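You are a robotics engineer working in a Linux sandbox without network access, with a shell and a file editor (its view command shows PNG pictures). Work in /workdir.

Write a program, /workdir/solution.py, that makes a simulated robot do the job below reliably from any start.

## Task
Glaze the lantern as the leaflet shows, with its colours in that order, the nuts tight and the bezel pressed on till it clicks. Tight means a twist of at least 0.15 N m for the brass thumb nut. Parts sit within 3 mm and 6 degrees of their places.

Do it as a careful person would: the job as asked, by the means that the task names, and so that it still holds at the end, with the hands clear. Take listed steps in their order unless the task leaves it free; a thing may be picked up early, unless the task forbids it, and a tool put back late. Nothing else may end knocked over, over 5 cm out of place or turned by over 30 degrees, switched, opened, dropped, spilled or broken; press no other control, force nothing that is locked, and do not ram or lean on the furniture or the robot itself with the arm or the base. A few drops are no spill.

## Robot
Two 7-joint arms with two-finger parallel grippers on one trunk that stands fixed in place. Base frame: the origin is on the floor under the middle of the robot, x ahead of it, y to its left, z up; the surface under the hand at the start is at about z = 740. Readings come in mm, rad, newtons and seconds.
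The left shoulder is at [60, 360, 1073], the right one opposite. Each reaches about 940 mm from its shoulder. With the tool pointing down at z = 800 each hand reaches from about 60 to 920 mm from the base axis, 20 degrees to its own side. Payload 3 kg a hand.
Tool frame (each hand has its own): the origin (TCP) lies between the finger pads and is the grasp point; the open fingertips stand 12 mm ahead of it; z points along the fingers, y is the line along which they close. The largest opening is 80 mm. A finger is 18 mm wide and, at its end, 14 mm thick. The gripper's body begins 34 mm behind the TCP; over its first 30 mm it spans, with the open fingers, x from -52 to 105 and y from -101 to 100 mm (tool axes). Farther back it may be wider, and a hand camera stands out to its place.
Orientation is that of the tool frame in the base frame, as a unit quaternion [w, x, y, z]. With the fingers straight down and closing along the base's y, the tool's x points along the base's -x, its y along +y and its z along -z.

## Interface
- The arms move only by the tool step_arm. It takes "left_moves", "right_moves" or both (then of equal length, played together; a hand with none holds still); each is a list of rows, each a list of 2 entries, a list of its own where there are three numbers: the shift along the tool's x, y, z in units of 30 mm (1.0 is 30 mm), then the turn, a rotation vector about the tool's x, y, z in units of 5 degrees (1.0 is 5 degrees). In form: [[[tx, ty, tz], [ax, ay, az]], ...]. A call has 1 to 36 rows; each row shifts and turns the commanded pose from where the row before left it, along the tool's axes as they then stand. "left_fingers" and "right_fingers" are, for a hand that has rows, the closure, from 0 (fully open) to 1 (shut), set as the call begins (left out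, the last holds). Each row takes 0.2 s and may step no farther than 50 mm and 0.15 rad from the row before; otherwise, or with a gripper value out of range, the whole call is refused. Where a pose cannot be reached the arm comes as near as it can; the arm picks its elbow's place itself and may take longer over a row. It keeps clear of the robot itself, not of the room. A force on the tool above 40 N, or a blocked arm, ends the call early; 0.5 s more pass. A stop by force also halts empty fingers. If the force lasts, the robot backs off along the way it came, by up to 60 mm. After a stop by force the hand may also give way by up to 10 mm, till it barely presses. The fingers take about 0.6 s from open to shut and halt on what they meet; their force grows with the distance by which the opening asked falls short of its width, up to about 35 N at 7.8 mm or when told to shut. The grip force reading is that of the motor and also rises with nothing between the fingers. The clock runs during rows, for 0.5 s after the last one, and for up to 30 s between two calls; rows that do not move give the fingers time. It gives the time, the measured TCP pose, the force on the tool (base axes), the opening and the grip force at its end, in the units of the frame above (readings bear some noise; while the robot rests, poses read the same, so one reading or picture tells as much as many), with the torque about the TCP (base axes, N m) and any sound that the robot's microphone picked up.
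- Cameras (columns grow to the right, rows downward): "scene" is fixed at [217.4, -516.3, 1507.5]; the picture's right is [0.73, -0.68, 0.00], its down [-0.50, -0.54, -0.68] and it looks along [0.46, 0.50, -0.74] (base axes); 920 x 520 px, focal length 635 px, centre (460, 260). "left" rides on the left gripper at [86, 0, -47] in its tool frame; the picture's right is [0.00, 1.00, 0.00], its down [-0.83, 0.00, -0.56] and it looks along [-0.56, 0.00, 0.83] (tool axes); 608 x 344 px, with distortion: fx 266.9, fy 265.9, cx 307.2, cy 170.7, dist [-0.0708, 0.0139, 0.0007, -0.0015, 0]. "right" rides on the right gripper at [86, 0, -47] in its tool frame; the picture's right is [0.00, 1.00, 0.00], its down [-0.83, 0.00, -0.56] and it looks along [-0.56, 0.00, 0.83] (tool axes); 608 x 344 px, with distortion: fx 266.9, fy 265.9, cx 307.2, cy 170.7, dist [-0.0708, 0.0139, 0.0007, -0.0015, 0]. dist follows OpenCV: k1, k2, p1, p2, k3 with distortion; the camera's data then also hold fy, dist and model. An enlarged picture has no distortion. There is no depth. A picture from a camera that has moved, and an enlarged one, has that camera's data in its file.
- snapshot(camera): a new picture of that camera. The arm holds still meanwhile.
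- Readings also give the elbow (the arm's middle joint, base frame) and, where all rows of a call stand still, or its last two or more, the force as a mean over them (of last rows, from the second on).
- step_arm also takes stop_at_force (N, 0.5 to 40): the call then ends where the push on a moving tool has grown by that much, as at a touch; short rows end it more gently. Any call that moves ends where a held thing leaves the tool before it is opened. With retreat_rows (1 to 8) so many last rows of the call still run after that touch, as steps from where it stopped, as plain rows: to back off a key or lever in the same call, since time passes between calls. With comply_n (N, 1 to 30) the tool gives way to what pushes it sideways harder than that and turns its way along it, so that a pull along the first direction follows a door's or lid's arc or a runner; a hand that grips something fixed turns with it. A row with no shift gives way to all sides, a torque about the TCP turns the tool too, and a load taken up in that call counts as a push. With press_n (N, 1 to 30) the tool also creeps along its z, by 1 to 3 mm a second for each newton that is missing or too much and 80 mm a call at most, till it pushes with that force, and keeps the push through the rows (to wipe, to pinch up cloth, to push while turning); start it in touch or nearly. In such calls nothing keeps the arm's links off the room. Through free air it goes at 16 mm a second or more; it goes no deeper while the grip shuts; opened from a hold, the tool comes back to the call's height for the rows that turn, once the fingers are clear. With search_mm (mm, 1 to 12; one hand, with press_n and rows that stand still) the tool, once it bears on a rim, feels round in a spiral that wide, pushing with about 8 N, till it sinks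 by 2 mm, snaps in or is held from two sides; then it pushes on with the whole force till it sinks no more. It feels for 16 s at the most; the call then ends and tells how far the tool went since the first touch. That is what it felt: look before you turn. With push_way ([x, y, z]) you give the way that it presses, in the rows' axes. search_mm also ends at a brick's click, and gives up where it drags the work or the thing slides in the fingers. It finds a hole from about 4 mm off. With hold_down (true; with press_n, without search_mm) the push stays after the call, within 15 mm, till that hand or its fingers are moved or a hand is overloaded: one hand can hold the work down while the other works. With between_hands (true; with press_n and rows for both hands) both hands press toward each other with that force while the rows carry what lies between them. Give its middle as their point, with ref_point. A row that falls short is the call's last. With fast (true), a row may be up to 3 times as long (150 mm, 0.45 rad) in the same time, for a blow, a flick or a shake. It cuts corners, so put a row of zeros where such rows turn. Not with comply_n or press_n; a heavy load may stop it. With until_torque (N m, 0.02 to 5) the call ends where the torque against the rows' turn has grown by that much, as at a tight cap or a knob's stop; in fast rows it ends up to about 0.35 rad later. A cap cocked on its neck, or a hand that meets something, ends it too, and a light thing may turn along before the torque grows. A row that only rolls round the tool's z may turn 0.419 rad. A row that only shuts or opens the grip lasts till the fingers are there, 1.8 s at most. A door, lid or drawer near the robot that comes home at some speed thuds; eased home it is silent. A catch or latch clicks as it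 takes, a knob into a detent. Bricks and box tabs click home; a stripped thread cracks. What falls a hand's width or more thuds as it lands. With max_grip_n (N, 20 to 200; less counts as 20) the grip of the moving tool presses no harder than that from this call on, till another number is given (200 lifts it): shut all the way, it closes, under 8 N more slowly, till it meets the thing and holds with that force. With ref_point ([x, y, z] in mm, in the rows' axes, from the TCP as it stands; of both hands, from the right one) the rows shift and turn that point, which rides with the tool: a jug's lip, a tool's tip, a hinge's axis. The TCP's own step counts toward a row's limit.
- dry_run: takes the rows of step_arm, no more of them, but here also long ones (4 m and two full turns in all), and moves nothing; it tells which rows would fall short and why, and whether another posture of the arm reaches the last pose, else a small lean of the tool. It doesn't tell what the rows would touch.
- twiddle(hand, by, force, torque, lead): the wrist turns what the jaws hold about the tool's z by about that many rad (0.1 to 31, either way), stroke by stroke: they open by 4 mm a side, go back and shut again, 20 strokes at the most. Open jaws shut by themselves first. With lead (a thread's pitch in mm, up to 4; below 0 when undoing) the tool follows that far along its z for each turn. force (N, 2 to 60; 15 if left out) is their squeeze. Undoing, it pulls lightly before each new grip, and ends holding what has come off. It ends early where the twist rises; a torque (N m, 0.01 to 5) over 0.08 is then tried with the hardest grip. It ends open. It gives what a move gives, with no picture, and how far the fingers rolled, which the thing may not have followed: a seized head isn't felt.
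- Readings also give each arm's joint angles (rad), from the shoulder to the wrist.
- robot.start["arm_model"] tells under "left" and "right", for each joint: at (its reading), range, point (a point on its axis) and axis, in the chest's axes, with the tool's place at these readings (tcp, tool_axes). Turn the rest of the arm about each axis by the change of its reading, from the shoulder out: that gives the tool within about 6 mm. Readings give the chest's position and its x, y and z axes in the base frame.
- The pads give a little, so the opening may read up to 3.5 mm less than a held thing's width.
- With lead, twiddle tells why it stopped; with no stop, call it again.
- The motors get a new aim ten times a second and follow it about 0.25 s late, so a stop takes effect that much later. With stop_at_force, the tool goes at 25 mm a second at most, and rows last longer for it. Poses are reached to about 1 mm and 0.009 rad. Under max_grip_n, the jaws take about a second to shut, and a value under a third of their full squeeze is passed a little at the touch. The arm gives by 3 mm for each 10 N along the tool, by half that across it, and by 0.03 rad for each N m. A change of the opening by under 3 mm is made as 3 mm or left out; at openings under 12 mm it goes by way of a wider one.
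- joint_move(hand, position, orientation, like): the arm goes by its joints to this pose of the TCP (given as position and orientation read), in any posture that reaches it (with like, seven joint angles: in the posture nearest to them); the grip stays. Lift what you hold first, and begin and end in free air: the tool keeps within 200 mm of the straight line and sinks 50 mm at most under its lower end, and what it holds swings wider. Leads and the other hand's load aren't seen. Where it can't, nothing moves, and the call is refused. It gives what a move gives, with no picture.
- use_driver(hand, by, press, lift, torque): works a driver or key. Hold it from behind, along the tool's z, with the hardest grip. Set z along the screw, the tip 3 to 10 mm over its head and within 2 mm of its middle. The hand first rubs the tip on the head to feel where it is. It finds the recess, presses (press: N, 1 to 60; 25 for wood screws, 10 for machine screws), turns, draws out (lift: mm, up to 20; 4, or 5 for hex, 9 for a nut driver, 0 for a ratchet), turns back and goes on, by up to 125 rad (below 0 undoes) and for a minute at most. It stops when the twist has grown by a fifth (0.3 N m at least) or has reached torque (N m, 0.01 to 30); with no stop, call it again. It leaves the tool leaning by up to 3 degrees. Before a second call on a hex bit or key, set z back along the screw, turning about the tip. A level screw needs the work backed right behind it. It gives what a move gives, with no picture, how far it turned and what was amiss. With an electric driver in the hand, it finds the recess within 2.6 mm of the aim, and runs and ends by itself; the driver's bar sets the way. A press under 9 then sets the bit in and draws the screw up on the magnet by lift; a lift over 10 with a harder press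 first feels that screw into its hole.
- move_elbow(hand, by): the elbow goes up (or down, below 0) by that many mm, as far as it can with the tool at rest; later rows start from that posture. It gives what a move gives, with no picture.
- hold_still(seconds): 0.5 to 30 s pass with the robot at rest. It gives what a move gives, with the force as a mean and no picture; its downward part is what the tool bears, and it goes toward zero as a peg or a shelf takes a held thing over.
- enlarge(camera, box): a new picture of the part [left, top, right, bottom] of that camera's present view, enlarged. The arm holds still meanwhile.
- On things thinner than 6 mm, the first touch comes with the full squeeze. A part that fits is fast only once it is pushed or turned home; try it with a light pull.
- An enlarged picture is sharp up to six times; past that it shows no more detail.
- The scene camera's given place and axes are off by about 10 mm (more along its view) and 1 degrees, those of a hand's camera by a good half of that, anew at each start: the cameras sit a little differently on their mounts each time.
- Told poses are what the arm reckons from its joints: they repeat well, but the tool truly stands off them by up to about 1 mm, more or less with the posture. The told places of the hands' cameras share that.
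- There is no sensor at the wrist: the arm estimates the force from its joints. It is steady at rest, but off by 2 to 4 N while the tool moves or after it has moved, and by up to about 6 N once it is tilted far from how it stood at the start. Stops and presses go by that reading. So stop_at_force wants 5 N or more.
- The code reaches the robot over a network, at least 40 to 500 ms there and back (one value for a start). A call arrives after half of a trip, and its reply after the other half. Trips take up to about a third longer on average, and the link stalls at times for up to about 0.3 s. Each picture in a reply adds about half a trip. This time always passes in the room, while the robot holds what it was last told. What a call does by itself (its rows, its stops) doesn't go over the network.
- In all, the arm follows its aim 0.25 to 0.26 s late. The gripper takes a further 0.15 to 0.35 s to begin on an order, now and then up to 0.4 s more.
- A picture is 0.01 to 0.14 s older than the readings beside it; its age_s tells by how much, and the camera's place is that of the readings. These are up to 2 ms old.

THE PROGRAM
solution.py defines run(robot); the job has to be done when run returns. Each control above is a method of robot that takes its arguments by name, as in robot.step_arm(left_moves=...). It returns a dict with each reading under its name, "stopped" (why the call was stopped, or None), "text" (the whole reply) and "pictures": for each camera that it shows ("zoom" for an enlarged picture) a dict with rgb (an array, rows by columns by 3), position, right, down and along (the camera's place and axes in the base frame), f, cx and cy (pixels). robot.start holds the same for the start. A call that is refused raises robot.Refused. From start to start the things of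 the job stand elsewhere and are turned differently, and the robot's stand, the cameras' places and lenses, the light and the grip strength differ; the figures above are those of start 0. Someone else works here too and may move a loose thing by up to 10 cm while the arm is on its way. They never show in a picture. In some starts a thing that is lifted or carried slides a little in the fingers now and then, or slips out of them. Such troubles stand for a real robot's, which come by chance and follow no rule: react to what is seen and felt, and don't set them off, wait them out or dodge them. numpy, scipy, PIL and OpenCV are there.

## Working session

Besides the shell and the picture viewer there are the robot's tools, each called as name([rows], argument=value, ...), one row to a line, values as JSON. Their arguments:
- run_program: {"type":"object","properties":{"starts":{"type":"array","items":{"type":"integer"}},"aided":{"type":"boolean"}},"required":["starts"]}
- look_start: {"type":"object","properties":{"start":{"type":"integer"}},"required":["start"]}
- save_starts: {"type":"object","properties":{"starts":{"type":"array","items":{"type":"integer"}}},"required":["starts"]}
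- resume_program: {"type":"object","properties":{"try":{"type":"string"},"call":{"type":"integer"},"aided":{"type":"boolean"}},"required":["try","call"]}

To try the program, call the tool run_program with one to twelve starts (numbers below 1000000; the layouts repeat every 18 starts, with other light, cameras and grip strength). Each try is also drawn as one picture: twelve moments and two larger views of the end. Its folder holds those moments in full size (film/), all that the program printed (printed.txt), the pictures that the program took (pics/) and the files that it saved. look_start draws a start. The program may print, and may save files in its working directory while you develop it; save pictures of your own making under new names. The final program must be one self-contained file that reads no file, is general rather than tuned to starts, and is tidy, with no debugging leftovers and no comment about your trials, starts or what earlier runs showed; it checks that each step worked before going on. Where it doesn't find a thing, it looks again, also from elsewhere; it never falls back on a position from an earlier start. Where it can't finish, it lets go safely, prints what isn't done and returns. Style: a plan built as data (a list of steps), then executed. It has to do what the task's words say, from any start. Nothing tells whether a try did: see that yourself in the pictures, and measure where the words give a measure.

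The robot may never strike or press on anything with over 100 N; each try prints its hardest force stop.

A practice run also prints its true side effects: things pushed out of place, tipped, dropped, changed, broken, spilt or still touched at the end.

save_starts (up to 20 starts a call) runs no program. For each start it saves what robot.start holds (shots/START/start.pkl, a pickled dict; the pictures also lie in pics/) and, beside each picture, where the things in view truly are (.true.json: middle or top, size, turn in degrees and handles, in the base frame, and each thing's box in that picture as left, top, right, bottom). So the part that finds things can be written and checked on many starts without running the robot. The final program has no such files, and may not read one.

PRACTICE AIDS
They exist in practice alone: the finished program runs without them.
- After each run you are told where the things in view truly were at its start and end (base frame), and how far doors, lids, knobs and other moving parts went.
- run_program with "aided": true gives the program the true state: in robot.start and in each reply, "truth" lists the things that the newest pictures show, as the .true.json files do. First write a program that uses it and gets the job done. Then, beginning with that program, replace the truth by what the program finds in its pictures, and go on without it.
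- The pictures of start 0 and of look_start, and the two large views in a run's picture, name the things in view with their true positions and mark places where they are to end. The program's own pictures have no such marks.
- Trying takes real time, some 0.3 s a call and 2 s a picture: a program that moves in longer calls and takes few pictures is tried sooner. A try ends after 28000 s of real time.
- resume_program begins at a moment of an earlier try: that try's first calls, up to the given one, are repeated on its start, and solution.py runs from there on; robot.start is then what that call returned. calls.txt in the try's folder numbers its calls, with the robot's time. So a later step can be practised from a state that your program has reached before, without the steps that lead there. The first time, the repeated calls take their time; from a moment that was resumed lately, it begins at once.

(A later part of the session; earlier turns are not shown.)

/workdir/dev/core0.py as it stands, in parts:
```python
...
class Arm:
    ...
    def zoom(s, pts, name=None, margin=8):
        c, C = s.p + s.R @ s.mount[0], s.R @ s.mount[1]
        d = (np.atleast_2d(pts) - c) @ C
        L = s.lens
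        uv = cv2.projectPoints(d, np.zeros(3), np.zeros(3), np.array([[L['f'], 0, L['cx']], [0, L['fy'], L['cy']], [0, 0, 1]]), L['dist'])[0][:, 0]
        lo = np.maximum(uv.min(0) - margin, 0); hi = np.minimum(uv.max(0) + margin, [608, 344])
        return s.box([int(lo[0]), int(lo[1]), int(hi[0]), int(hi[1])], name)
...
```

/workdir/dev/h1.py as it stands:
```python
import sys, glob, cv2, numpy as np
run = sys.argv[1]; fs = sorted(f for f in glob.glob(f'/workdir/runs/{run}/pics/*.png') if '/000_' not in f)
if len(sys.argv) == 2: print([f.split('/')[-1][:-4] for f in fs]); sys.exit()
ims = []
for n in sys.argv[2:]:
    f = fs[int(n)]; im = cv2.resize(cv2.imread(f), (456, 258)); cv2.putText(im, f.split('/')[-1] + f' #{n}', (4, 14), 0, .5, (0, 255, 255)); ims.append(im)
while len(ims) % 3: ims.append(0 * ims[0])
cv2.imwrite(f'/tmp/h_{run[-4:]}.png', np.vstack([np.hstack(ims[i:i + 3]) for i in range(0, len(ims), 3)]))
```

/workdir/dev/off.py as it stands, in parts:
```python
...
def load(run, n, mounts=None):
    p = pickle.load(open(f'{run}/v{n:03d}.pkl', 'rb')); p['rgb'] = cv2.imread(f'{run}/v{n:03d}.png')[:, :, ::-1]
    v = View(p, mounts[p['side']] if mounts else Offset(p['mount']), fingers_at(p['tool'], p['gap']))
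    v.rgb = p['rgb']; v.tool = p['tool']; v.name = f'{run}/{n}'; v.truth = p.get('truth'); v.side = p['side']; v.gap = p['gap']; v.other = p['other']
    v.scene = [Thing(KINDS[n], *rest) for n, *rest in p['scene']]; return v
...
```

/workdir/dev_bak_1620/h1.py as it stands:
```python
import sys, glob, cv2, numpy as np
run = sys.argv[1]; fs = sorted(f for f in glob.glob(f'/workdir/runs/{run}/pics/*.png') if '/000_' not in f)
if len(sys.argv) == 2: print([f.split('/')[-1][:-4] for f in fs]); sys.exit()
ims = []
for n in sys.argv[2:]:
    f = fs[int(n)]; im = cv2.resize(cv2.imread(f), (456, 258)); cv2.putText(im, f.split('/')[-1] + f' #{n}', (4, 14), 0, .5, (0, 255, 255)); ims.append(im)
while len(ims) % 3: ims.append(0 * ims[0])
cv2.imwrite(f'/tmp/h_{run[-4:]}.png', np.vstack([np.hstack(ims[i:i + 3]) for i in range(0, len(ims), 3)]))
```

View /tmp/end0.png

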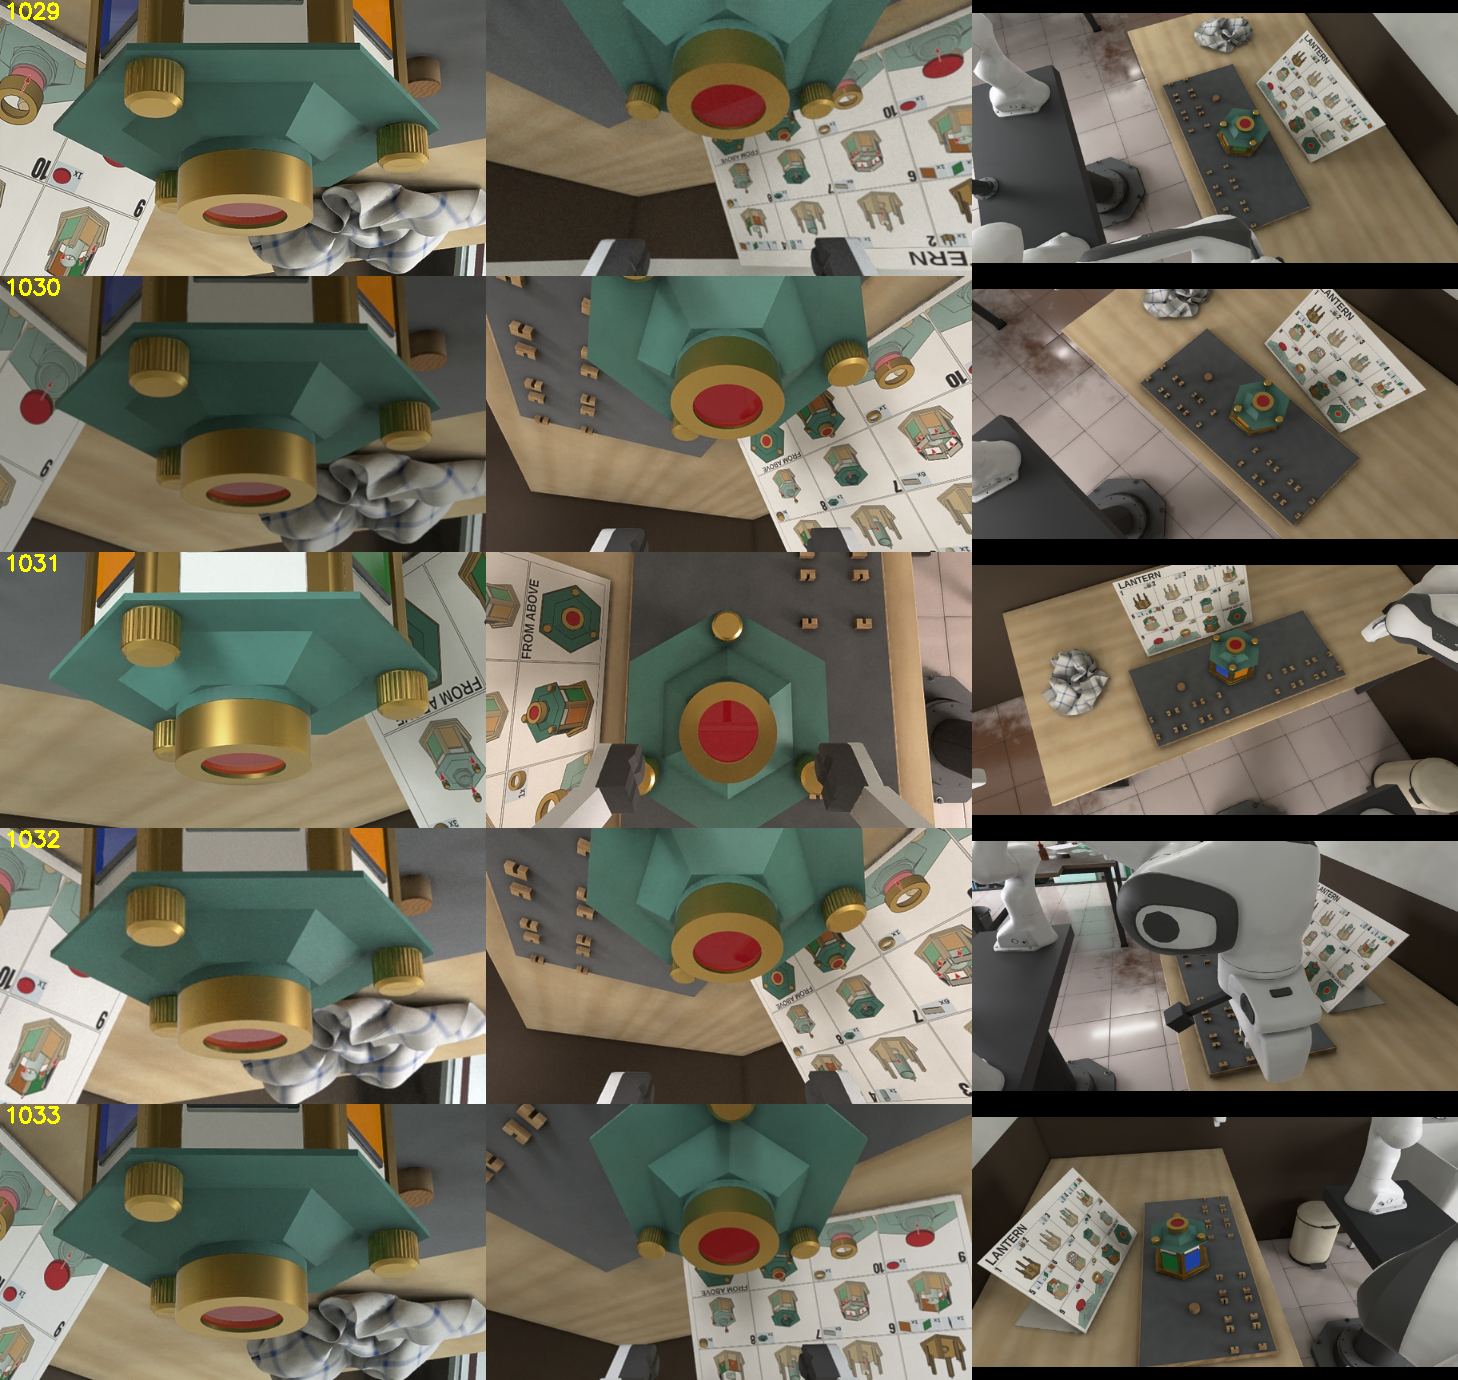

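View /tmp/end1.png

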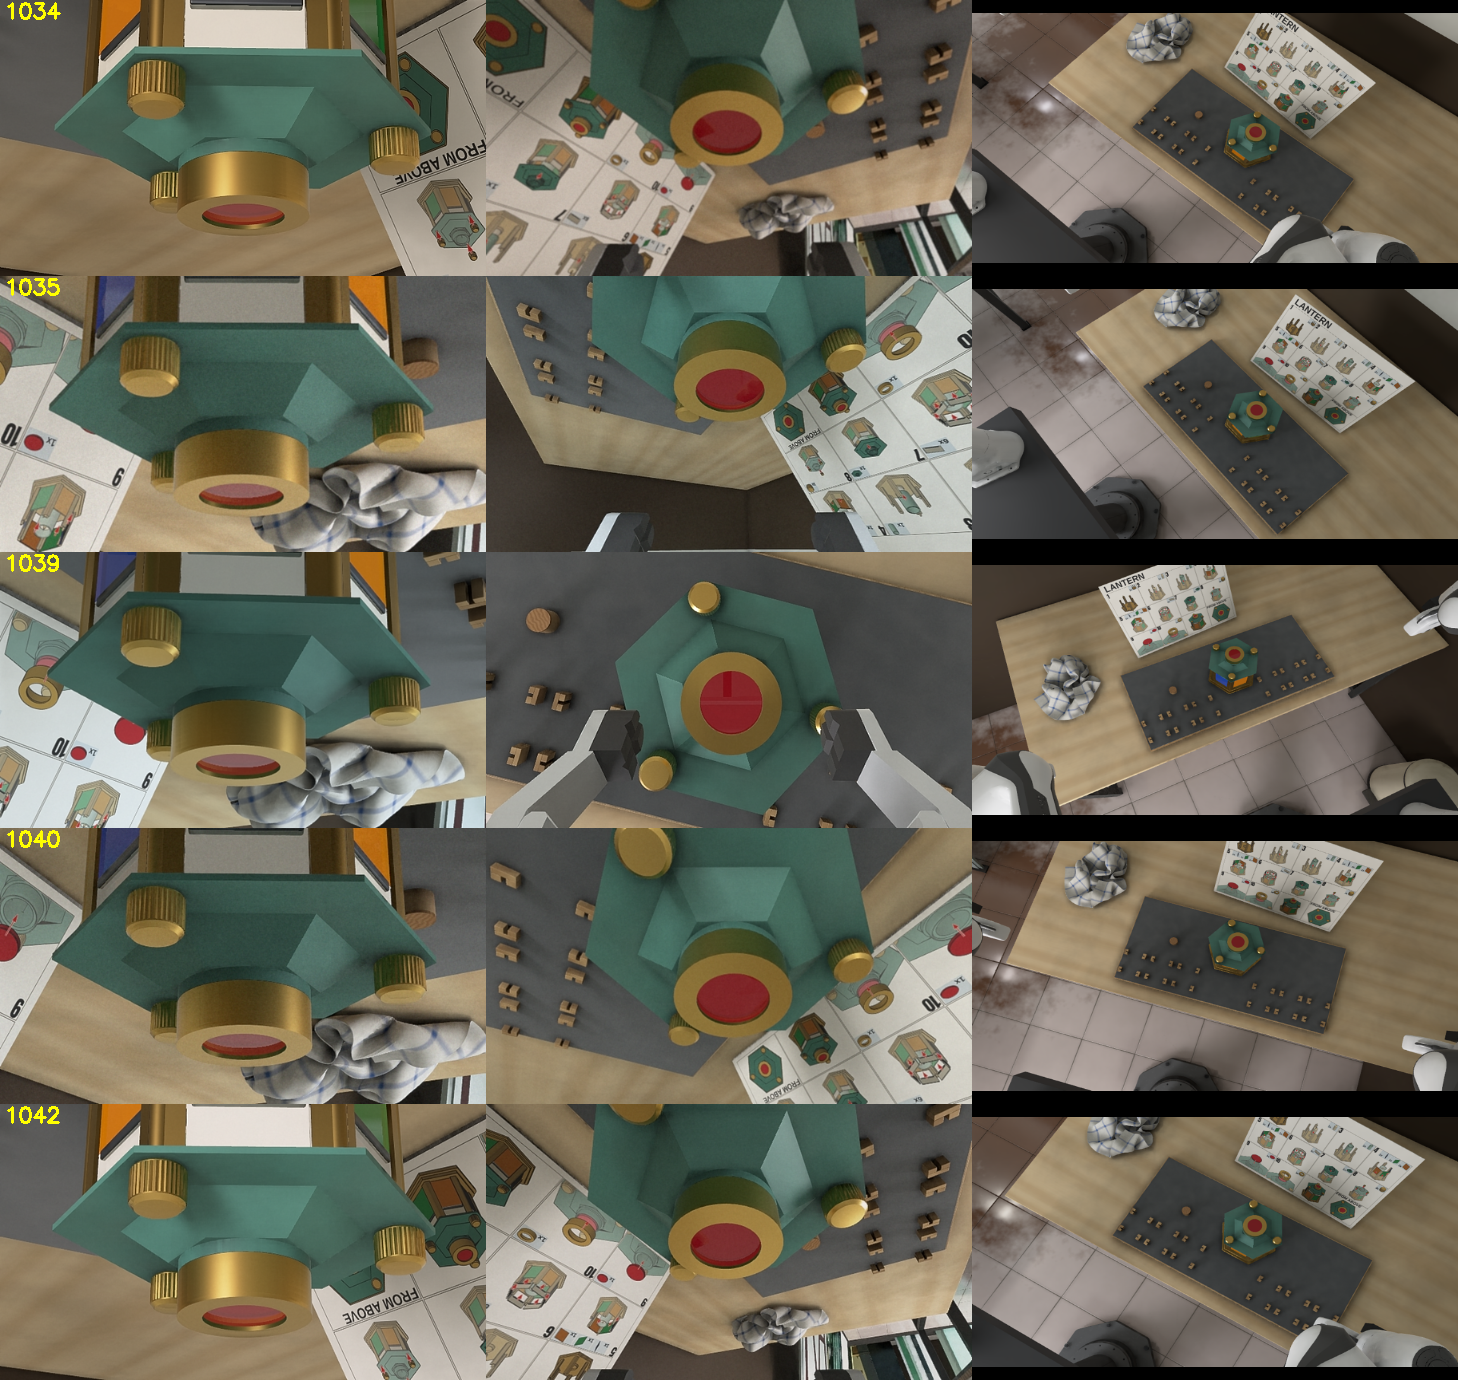

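```bash
cd /workdir; python3 - <<'EOF'
import glob,json
S=[1029,1030,1031,1032,1033,1034,1035,1039,1040,1042]
for s in S:
    r=f'/workdir/runs/037_start{s}/'
    ps=sorted(glob.glob(r+'pics/*zoom.json'),key=lambda f:int(f.split('/')[-1].split('_')[0]))
    T=[float(l.split()[1]) for l in open(r+'calls.txt') if l.split()[-1]=='enlarge']
    C=[int(l.split()[0]) for l in open(r+'calls.txt') if l.split()[-1]=='enlarge']
    wide=[(i,C[i] if i<len(C) else None,int(T[i]) if i<len(T) else None) for i,f in enumerate(ps) if json.load(open(f))['f']<272 and i>16]
    print(s,len(ps),len(T),'wide after survey:',wide)
EOF
for s in 1032 1034 1040; do echo $s; awk '{printf "%s", ($NF=="enlarge"?"E":($NF=="step_arm"?".":($NF=="dry_run"?"D":"e")))} END{print ""}' runs/037_start$s/calls.txt; done; echo 1030;  awk '{printf "%s", ($NF=="enlarge"?"E":($NF=="step_arm"?".":"e"))} END{print ""}' runs/037_start1030/calls.txt
```

```text
1029 126 126 wide after survey: [(19, 48, 123), (21, 54, 131), (24, 65, 151), (26, 69, 154), (28, 75, 165), (31, 88, 192), (33, 93, 197), (35, 99, 208), (38, 111, 231), (40, 117, 242), (43, 129, 263), (45, 135, 275), (46, 137, 279), (48, 139, 279), (51, 151, 303), (53, 154, 305), (55, 160, 316), (58, 172, 339), (60, 178, 350), (63, 190, 372), (65, 197, 385), (68, 207, 400), (70, 213, 409), (73, 223, 425), (78, 239, 449), (80, 245, 458), (83, 254, 471), (85, 260, 479), (88, 270, 495), (93, 286, 521), (98, 302, 545), (103, 320, 576), (105, 440, 801), (108, 452, 828), (110, 572, 1055), (118, 715, 1319), (123, 732, 1345), (125, 740, 1357)]
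1030 117 117 wide after survey: [(19, 46, 114), (21, 52, 121), (24, 61, 134), (26, 67, 145), (29, 78, 168), (31, 85, 180), (34, 96, 202), (36, 102, 213), (39, 113, 233), (41, 119, 244), (44, 130, 264), (46, 136, 274), (49, 147, 297), (51, 153, 308), (54, 164, 330), (56, 170, 341), (59, 180, 358), (61, 186, 366), (64, 196, 381), (66, 202, 389), (69, 212, 403), (71, 218, 412), (74, 227, 424), (76, 233, 433), (79, 243, 449), (81, 249, 457), (84, 259, 471), (86, 265, 480), (89, 275, 493), (94, 292, 521), (104, 562, 995), (109, 694, 1225), (114, 712, 1253)]
1031 120 120 wide after survey: [(19, 47, 133), (21, 53, 140), (24, 65, 164), (26, 71, 176), (29, 82, 204), (31, 89, 217), (34, 100, 243), (36, 106, 256), (39, 117, 278), (41, 123, 290), (44, 134, 317), (46, 140, 329), (47, 142, 333), (52, 155, 358), (54, 161, 369), (57, 172, 392), (59, 179, 405), (62, 189, 421), (64, 195, 431), (67, 205, 448), (72, 221, 475), (77, 236, 497), (82, 252, 525), (87, 268, 553), (92, 284, 578), (97, 301, 610), (99, 426, 847), (102, 438, 874)]
1032 127 127 wide after survey: [(19, 49, 127), (21, 55, 136), (24, 64, 151), (26, 70, 163), (29, 82, 190), (31, 86, 195), (33, 92, 206), (36, 104, 231), (38, 107, 234), (40, 113, 245), (43, 125, 270), (45, 131, 283), (46, 133, 287), (51, 147, 313), (53, 153, 325), (54, 155, 331), (59, 169, 360), (61, 175, 372), (64, 187, 397), (66, 193, 409), (69, 203, 428), (71, 209, 437), (74, 219, 455), (79, 235, 482), (81, 241, 491), (84, 250, 506), (86, 256, 515), (89, 266, 533), (91, 272, 543), (94, 282, 560), (99, 298, 587), (104, 316, 621), (106, 453, 882), (119, 749, 1444), (124, 766, 1473)]
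1033 117 117 wide after survey: [(19, 47, 131), (21, 53, 140), (24, 62, 156), (26, 68, 169), (29, 78, 188), (31, 84, 202), (34, 95, 230), (36, 102, 244), (39, 113, 268), (41, 120, 281), (44, 131, 305), (46, 137, 318), (49, 148, 345), (51, 154, 358), (54, 165, 383), (56, 171, 397), (59, 181, 416), (61, 187, 426), (64, 197, 444), (69, 213, 473), (71, 219, 483), (74, 228, 498), (76, 235, 509), (79, 245, 527), (81, 251, 537), (84, 261, 555), (89, 277, 583), (94, 294, 617), (109, 697, 1447), (114, 714, 1477)]
1034 132 132 wide after survey: [(19, 48, 127), (21, 54, 135), (24, 66, 160), (26, 73, 172), (29, 84, 199), (31, 90, 211), (34, 101, 237), (36, 107, 248), (39, 118, 271), (41, 125, 284), (44, 136, 310), (46, 139, 312), (48, 145, 324), (50, 157, 349), (51, 159, 352), (52, 161, 355), (58, 177, 389), (60, 183, 400), (63, 194, 423), (65, 200, 435), (68, 210, 450), (70, 213, 453), (72, 216, 455), (74, 222, 464), (77, 232, 481), (79, 239, 491), (82, 249, 508), (84, 255, 517), (87, 264, 531), (89, 270, 540), (92, 280, 559), (94, 283, 561), (96, 289, 570), (99, 299, 588), (102, 307, 601), (104, 315, 612), (109, 332, 643), (111, 458, 874), (124, 742, 1403), (129, 759, 1431)]
1035 122 122 wide after survey: [(19, 47, 119), (21, 53, 127), (24, 62, 141), (26, 68, 152), (29, 78, 168), (31, 84, 180), (34, 95, 204), (36, 101, 215), (39, 112, 236), (41, 119, 248), (42, 121, 252), (44, 123, 252), (47, 135, 276), (49, 141, 286), (52, 152, 311), (54, 155, 313), (56, 161, 324), (59, 172, 346), (61, 178, 357), (64, 188, 374), (66, 194, 383), (69, 204, 399), (71, 210, 408), (74, 220, 424), (76, 226, 433), (79, 235, 447), (81, 241, 455), (84, 251, 471), (86, 257, 480), (89, 267, 495), (91, 273, 504), (94, 283, 520), (99, 300, 549), (104, 439, 801), (109, 570, 1038), (114, 702, 1278), (119, 719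, 1304), (121, 728, 1319)]
1039 129 129 wide after survey: [(29, 73, 175), (31, 79, 182), (34, 88, 196), (36, 94, 207), (39, 104, 224), (41, 110, 234), (44, 121, 259), (46, 127, 270), (49, 139, 294), (51, 146, 306), (54, 157, 327), (59, 174, 357), (61, 180, 368), (64, 191, 386), (66, 197, 397), (69, 209, 419), (71, 215, 427), (74, 225, 444), (79, 242, 469), (81, 248, 478), (84, 257, 490), (86, 263, 498), (89, 273, 514), (91, 276, 516), (93, 282, 524), (96, 292, 539), (98, 298, 549), (99, 300, 553), (101, 309, 564), (106, 327, 594), (108, 472, 851), (111, 484, 878), (116, 599, 1112), (121, 736, 1363)]
1040 162 162 wide after survey: [(19, 47, 115), (21, 53, 122), (23, 60, 135), (24, 62, 138), (25, 64, 140), (31, 80, 177), (33, 86, 187), (36, 96, 202), (38, 102, 213), (41, 113, 237), (43, 120, 248), (45, 132, 274), (46, 134, 276), (47, 136, 279), (53, 153, 317), (55, 156, 319), (57, 163, 327), (59, 169, 332), (61, 175, 338), (63, 181, 343), (65, 187, 349), (67, 193, 355), (69, 199, 360), (70, 212, 386), (71, 214, 389), (72, 216, 391), (78, 235, 439), (80, 241, 448), (83, 252, 470), (85, 258, 480), (88, 269, 501), (90, 276, 512), (91, 278, 515), (94, 282, 519), (99, 295, 538), (101, 301, 549), (104, 313, 571), (106, 320, 580), (109, 334, 604), (111, 342, 614), (114, 355, 637), (116, 362, 647), (119, 371, 660), (121, 377, 668), (124, 387, 682), (126, 393, 691), (129, 403, 705), (131, 409, 713), (134, 419, 728), (139, 436, 755), (149, 707, 1241), (154, 844, 1486), (159, 859, 1504)]
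1042 117 117 wide after survey: [(19, 48, 133), (21, 54, 142), (24, 67, 169), (26, 74, 182), (29, 86, 211), (31, 92, 224), (34, 104, 251), (36, 111, 264), (39, 123, 289), (41, 129, 301), (44, 141, 329), (46, 147, 342), (49, 159, 370), (51, 166, 383), (54, 178, 407), (56, 184, 419), (59, 194, 435), (61, 200, 445), (64, 210, 463), (66, 216, 473), (69, 226, 490), (71, 232, 500), (74, 241, 514), (76, 247, 524), (79, 257, 544), (81, 263, 553), (84, 273, 573), (86, 279, 582), (89, 289, 598), (94, 307, 633), (96, 427, 868), (99, 439, 896), (104, 571, 1147), (109, 704, 1411), (114, 722, 1442)]
1032
..E.E.EE.E.eE..E.EE.E.eE.eE.E.E.e.E.E.E.E......EE....EE.E.....EE....EE.e.E......EE..EE....EE.e.E......EE.EE....EE.e.E......EE....EE.EEE.e.E......EE....EE.EEE.e.E......EE....EE.e.E......EE....EE.E......EE....EE.E......EE....EE.E......EE....EE.E.....EE....EE.E......EE....EE.E......EE....EE.E......EE....EE.e.E......EE.......................................................................................................................................EE..E......EE...................................................................................................................................EE.e.E......EE..............................................................................................................................EE..E.......EE....EE..E......EE.......EE.e.
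1034
..E.E.EE.E.E..E.EE.E.eE.e.E.E.eE.E.E.E.E......EE....EE..E.....e.EE.....EE..E......EE....EE..E......EE....EE..E......EE.....EE..E......EE.EE....EE..E........E.E.E.E.E.E.E......EE....EE..E......EE....EE.E......EE.EE.EE....EE.E......EE.....EE.E......EE....EE.E.....EE....EE.E......EE.EE....EE.E......EE....EE.E......EE....EE..E......EE............................................................................................................................EE..E......EE...........................................................................................................................EE..E......EE...........................................................................................................................EE..E.......EE....EE..E......EE......EE..
1040
..E.E.EE.E.eE..E.EE.E.eE.E.E.E..E.E.E.E......EE....EE.E....E.E.E.E.E.E.E......EE....EE.E......EE....EE..E......EE.....EE..E........E.E.E.E.E.E..E......EE.EE.....EE....EE....EE....EE....EE....EE....EE............E.E.E.E.E.ED..E.......EE....EE..E......EE....EE..E......EE.....EE.EEE.EEE.E.....e.EE....EE.e.E......EE.....EE.e.E.....e.eEE.....eEE.e.E.....e.EE.....EE.E.....EE....EE.E......EE....EE.E......EE....EE.E......EE....EE..E......EE..............................................................................................................................EE..E......EE......................................................................................................................EE.e.E......EE...........................................................................................................................EE..E.......EE....EE.E.....EE........EE.e.e.
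1030
..E.E.EE.E.E..E.EE.E.eE.E.E.E..E.E.E.E......EE....EE.E.....EE....EE..E......EE.....EE..E......EE....EE..E......EE....EE..E......EE....EE..E......EE....EE..E......EE....EE.E......EE....EE.E......EE....EE.E......EE....EE.E.....EE....EE.E......EE....EE.E......EE....EE.E......EE....EE..E......EE..............................................................................................................................EE..E......EE......................................................................................................................EE..E......EE......................................................................................................................EE..E.......EE.....EE..E......EE......EE.e.
```

```bash
cd /workdir; python3 dev/h1.py 037_start1034 48 49 50 51 52 53 54 55 56 57 58 60; python3 dev/h1.py 037_start1040 22 23 26 44 45 48 51 53 56 66 68 70 73 76 77 79 80 81
```

```text
(no output)
```

View /tmp/h_1034.png

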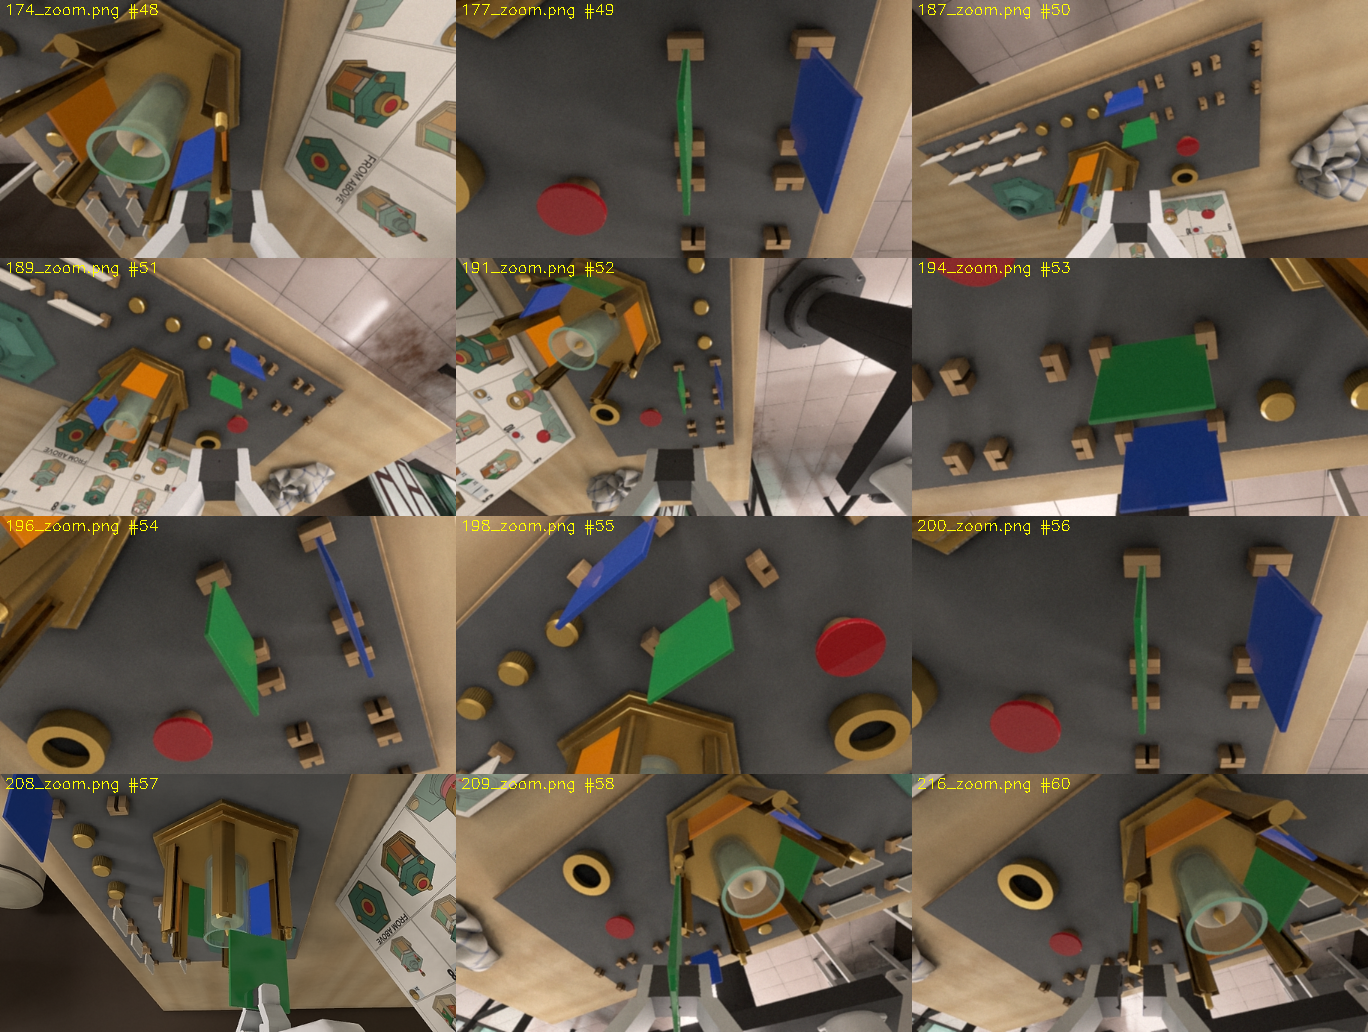

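View /tmp/h_1040.png

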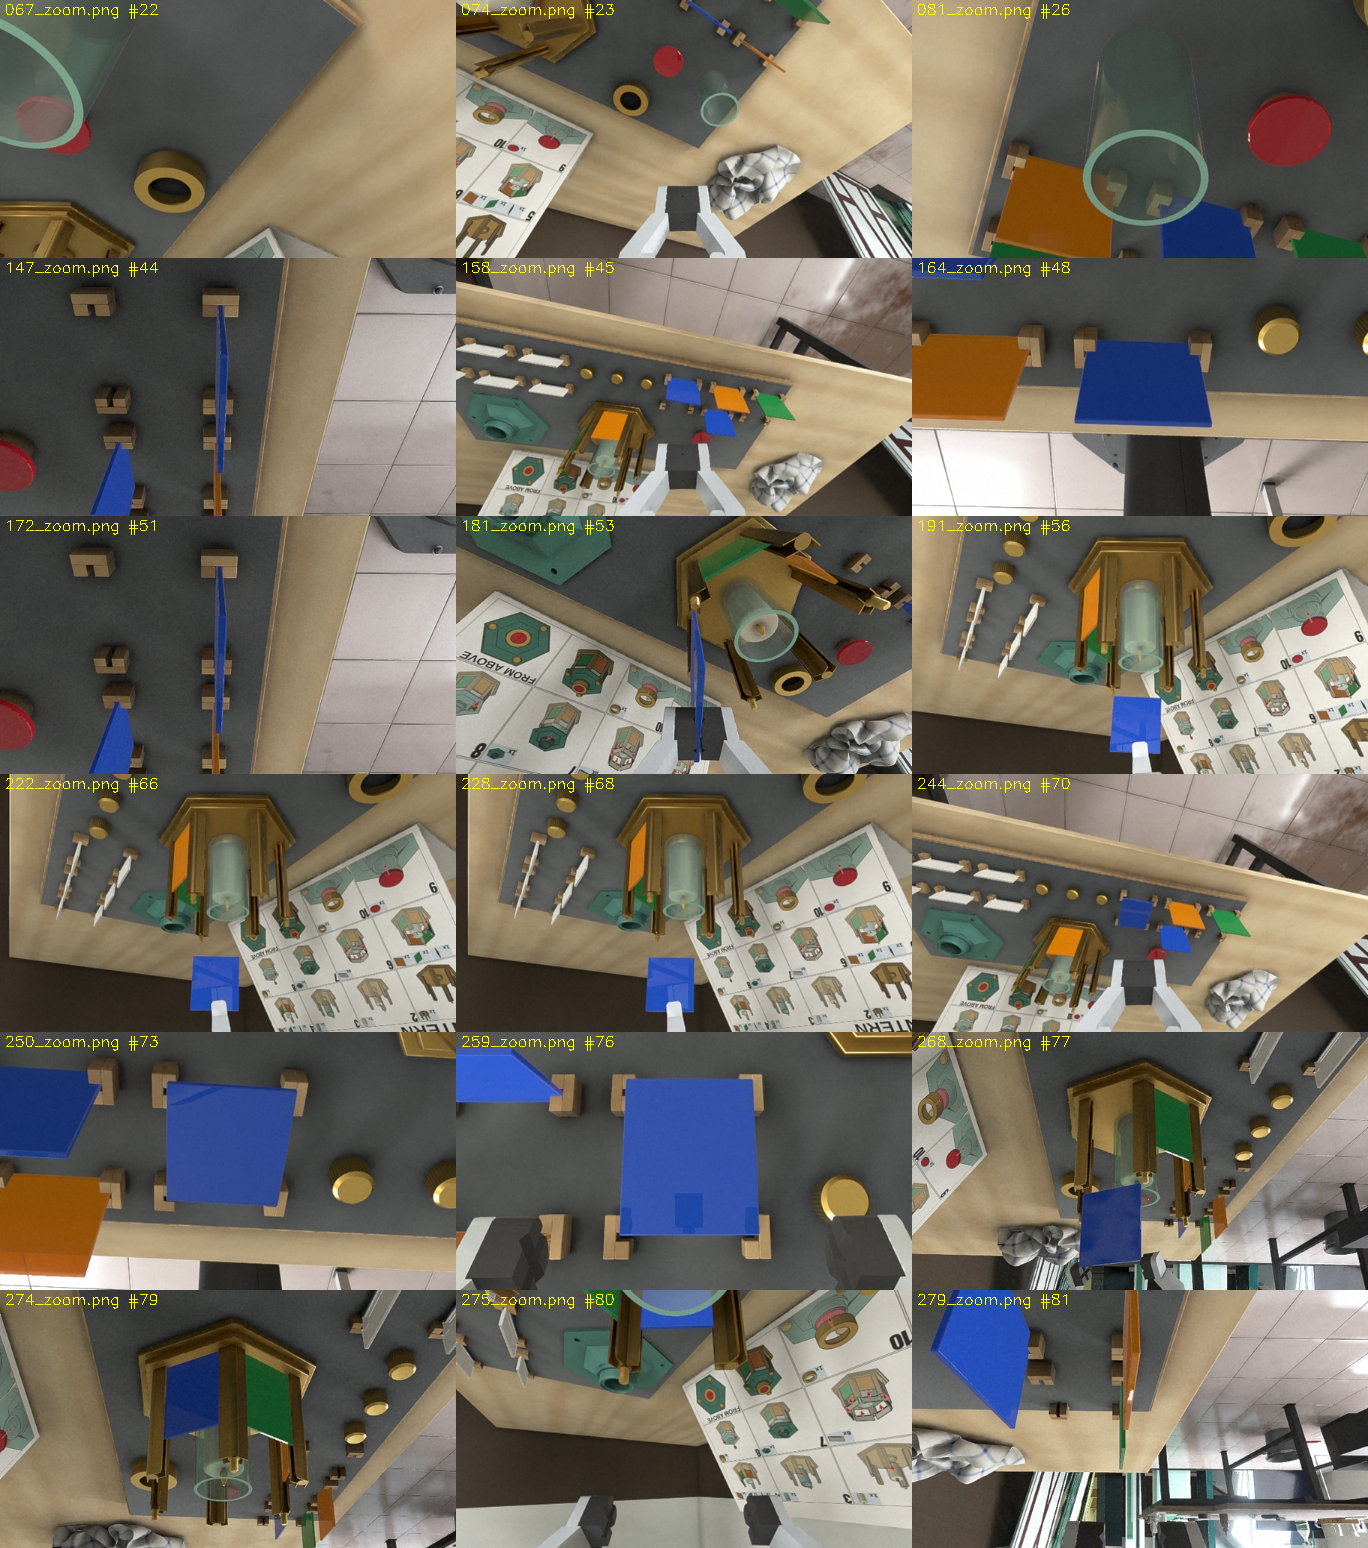

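```bash
cd /workdir; for d in runs/037_*/; do cmp solution.py $d/solution.py || echo DIFF $d; done; head -12 solution.py; grep -n "open(\|pickle\|truth\|imwrite\|import os\|time\.\|print(" solution.py; grep -n -i "#.*\(start [0-9]\|trial\|run 0\|debug\|todo\)" solution.py; wc -l solution.py
```

```text
"""Glazes the lantern: candle, chimney, six panes, six friezes, roof, three nuts, roundel and bezel.

The hand cameras find the parts by fitting models to edges. For each step of PLAN a grasp is chosen that fits both
at the part and at its seat; the part is measured over its seat by both cameras, lowered by feel, and checked there.
A part that has been moved or has fallen is looked for again and taken up as it lies.
"""
import itertools
from dataclasses import dataclass, field, replace
from functools import partial

import cv2
import numpy as np
1704:        print("The lantern is glazed.")
1706:        print(f"Stopped: {trouble}. Not fitted: {', '.join(step.kind.name for step in to_do)}.")
1711:            print(f"The {arm.side} hand is not parked: {trouble}.")
1711 solution.py
```

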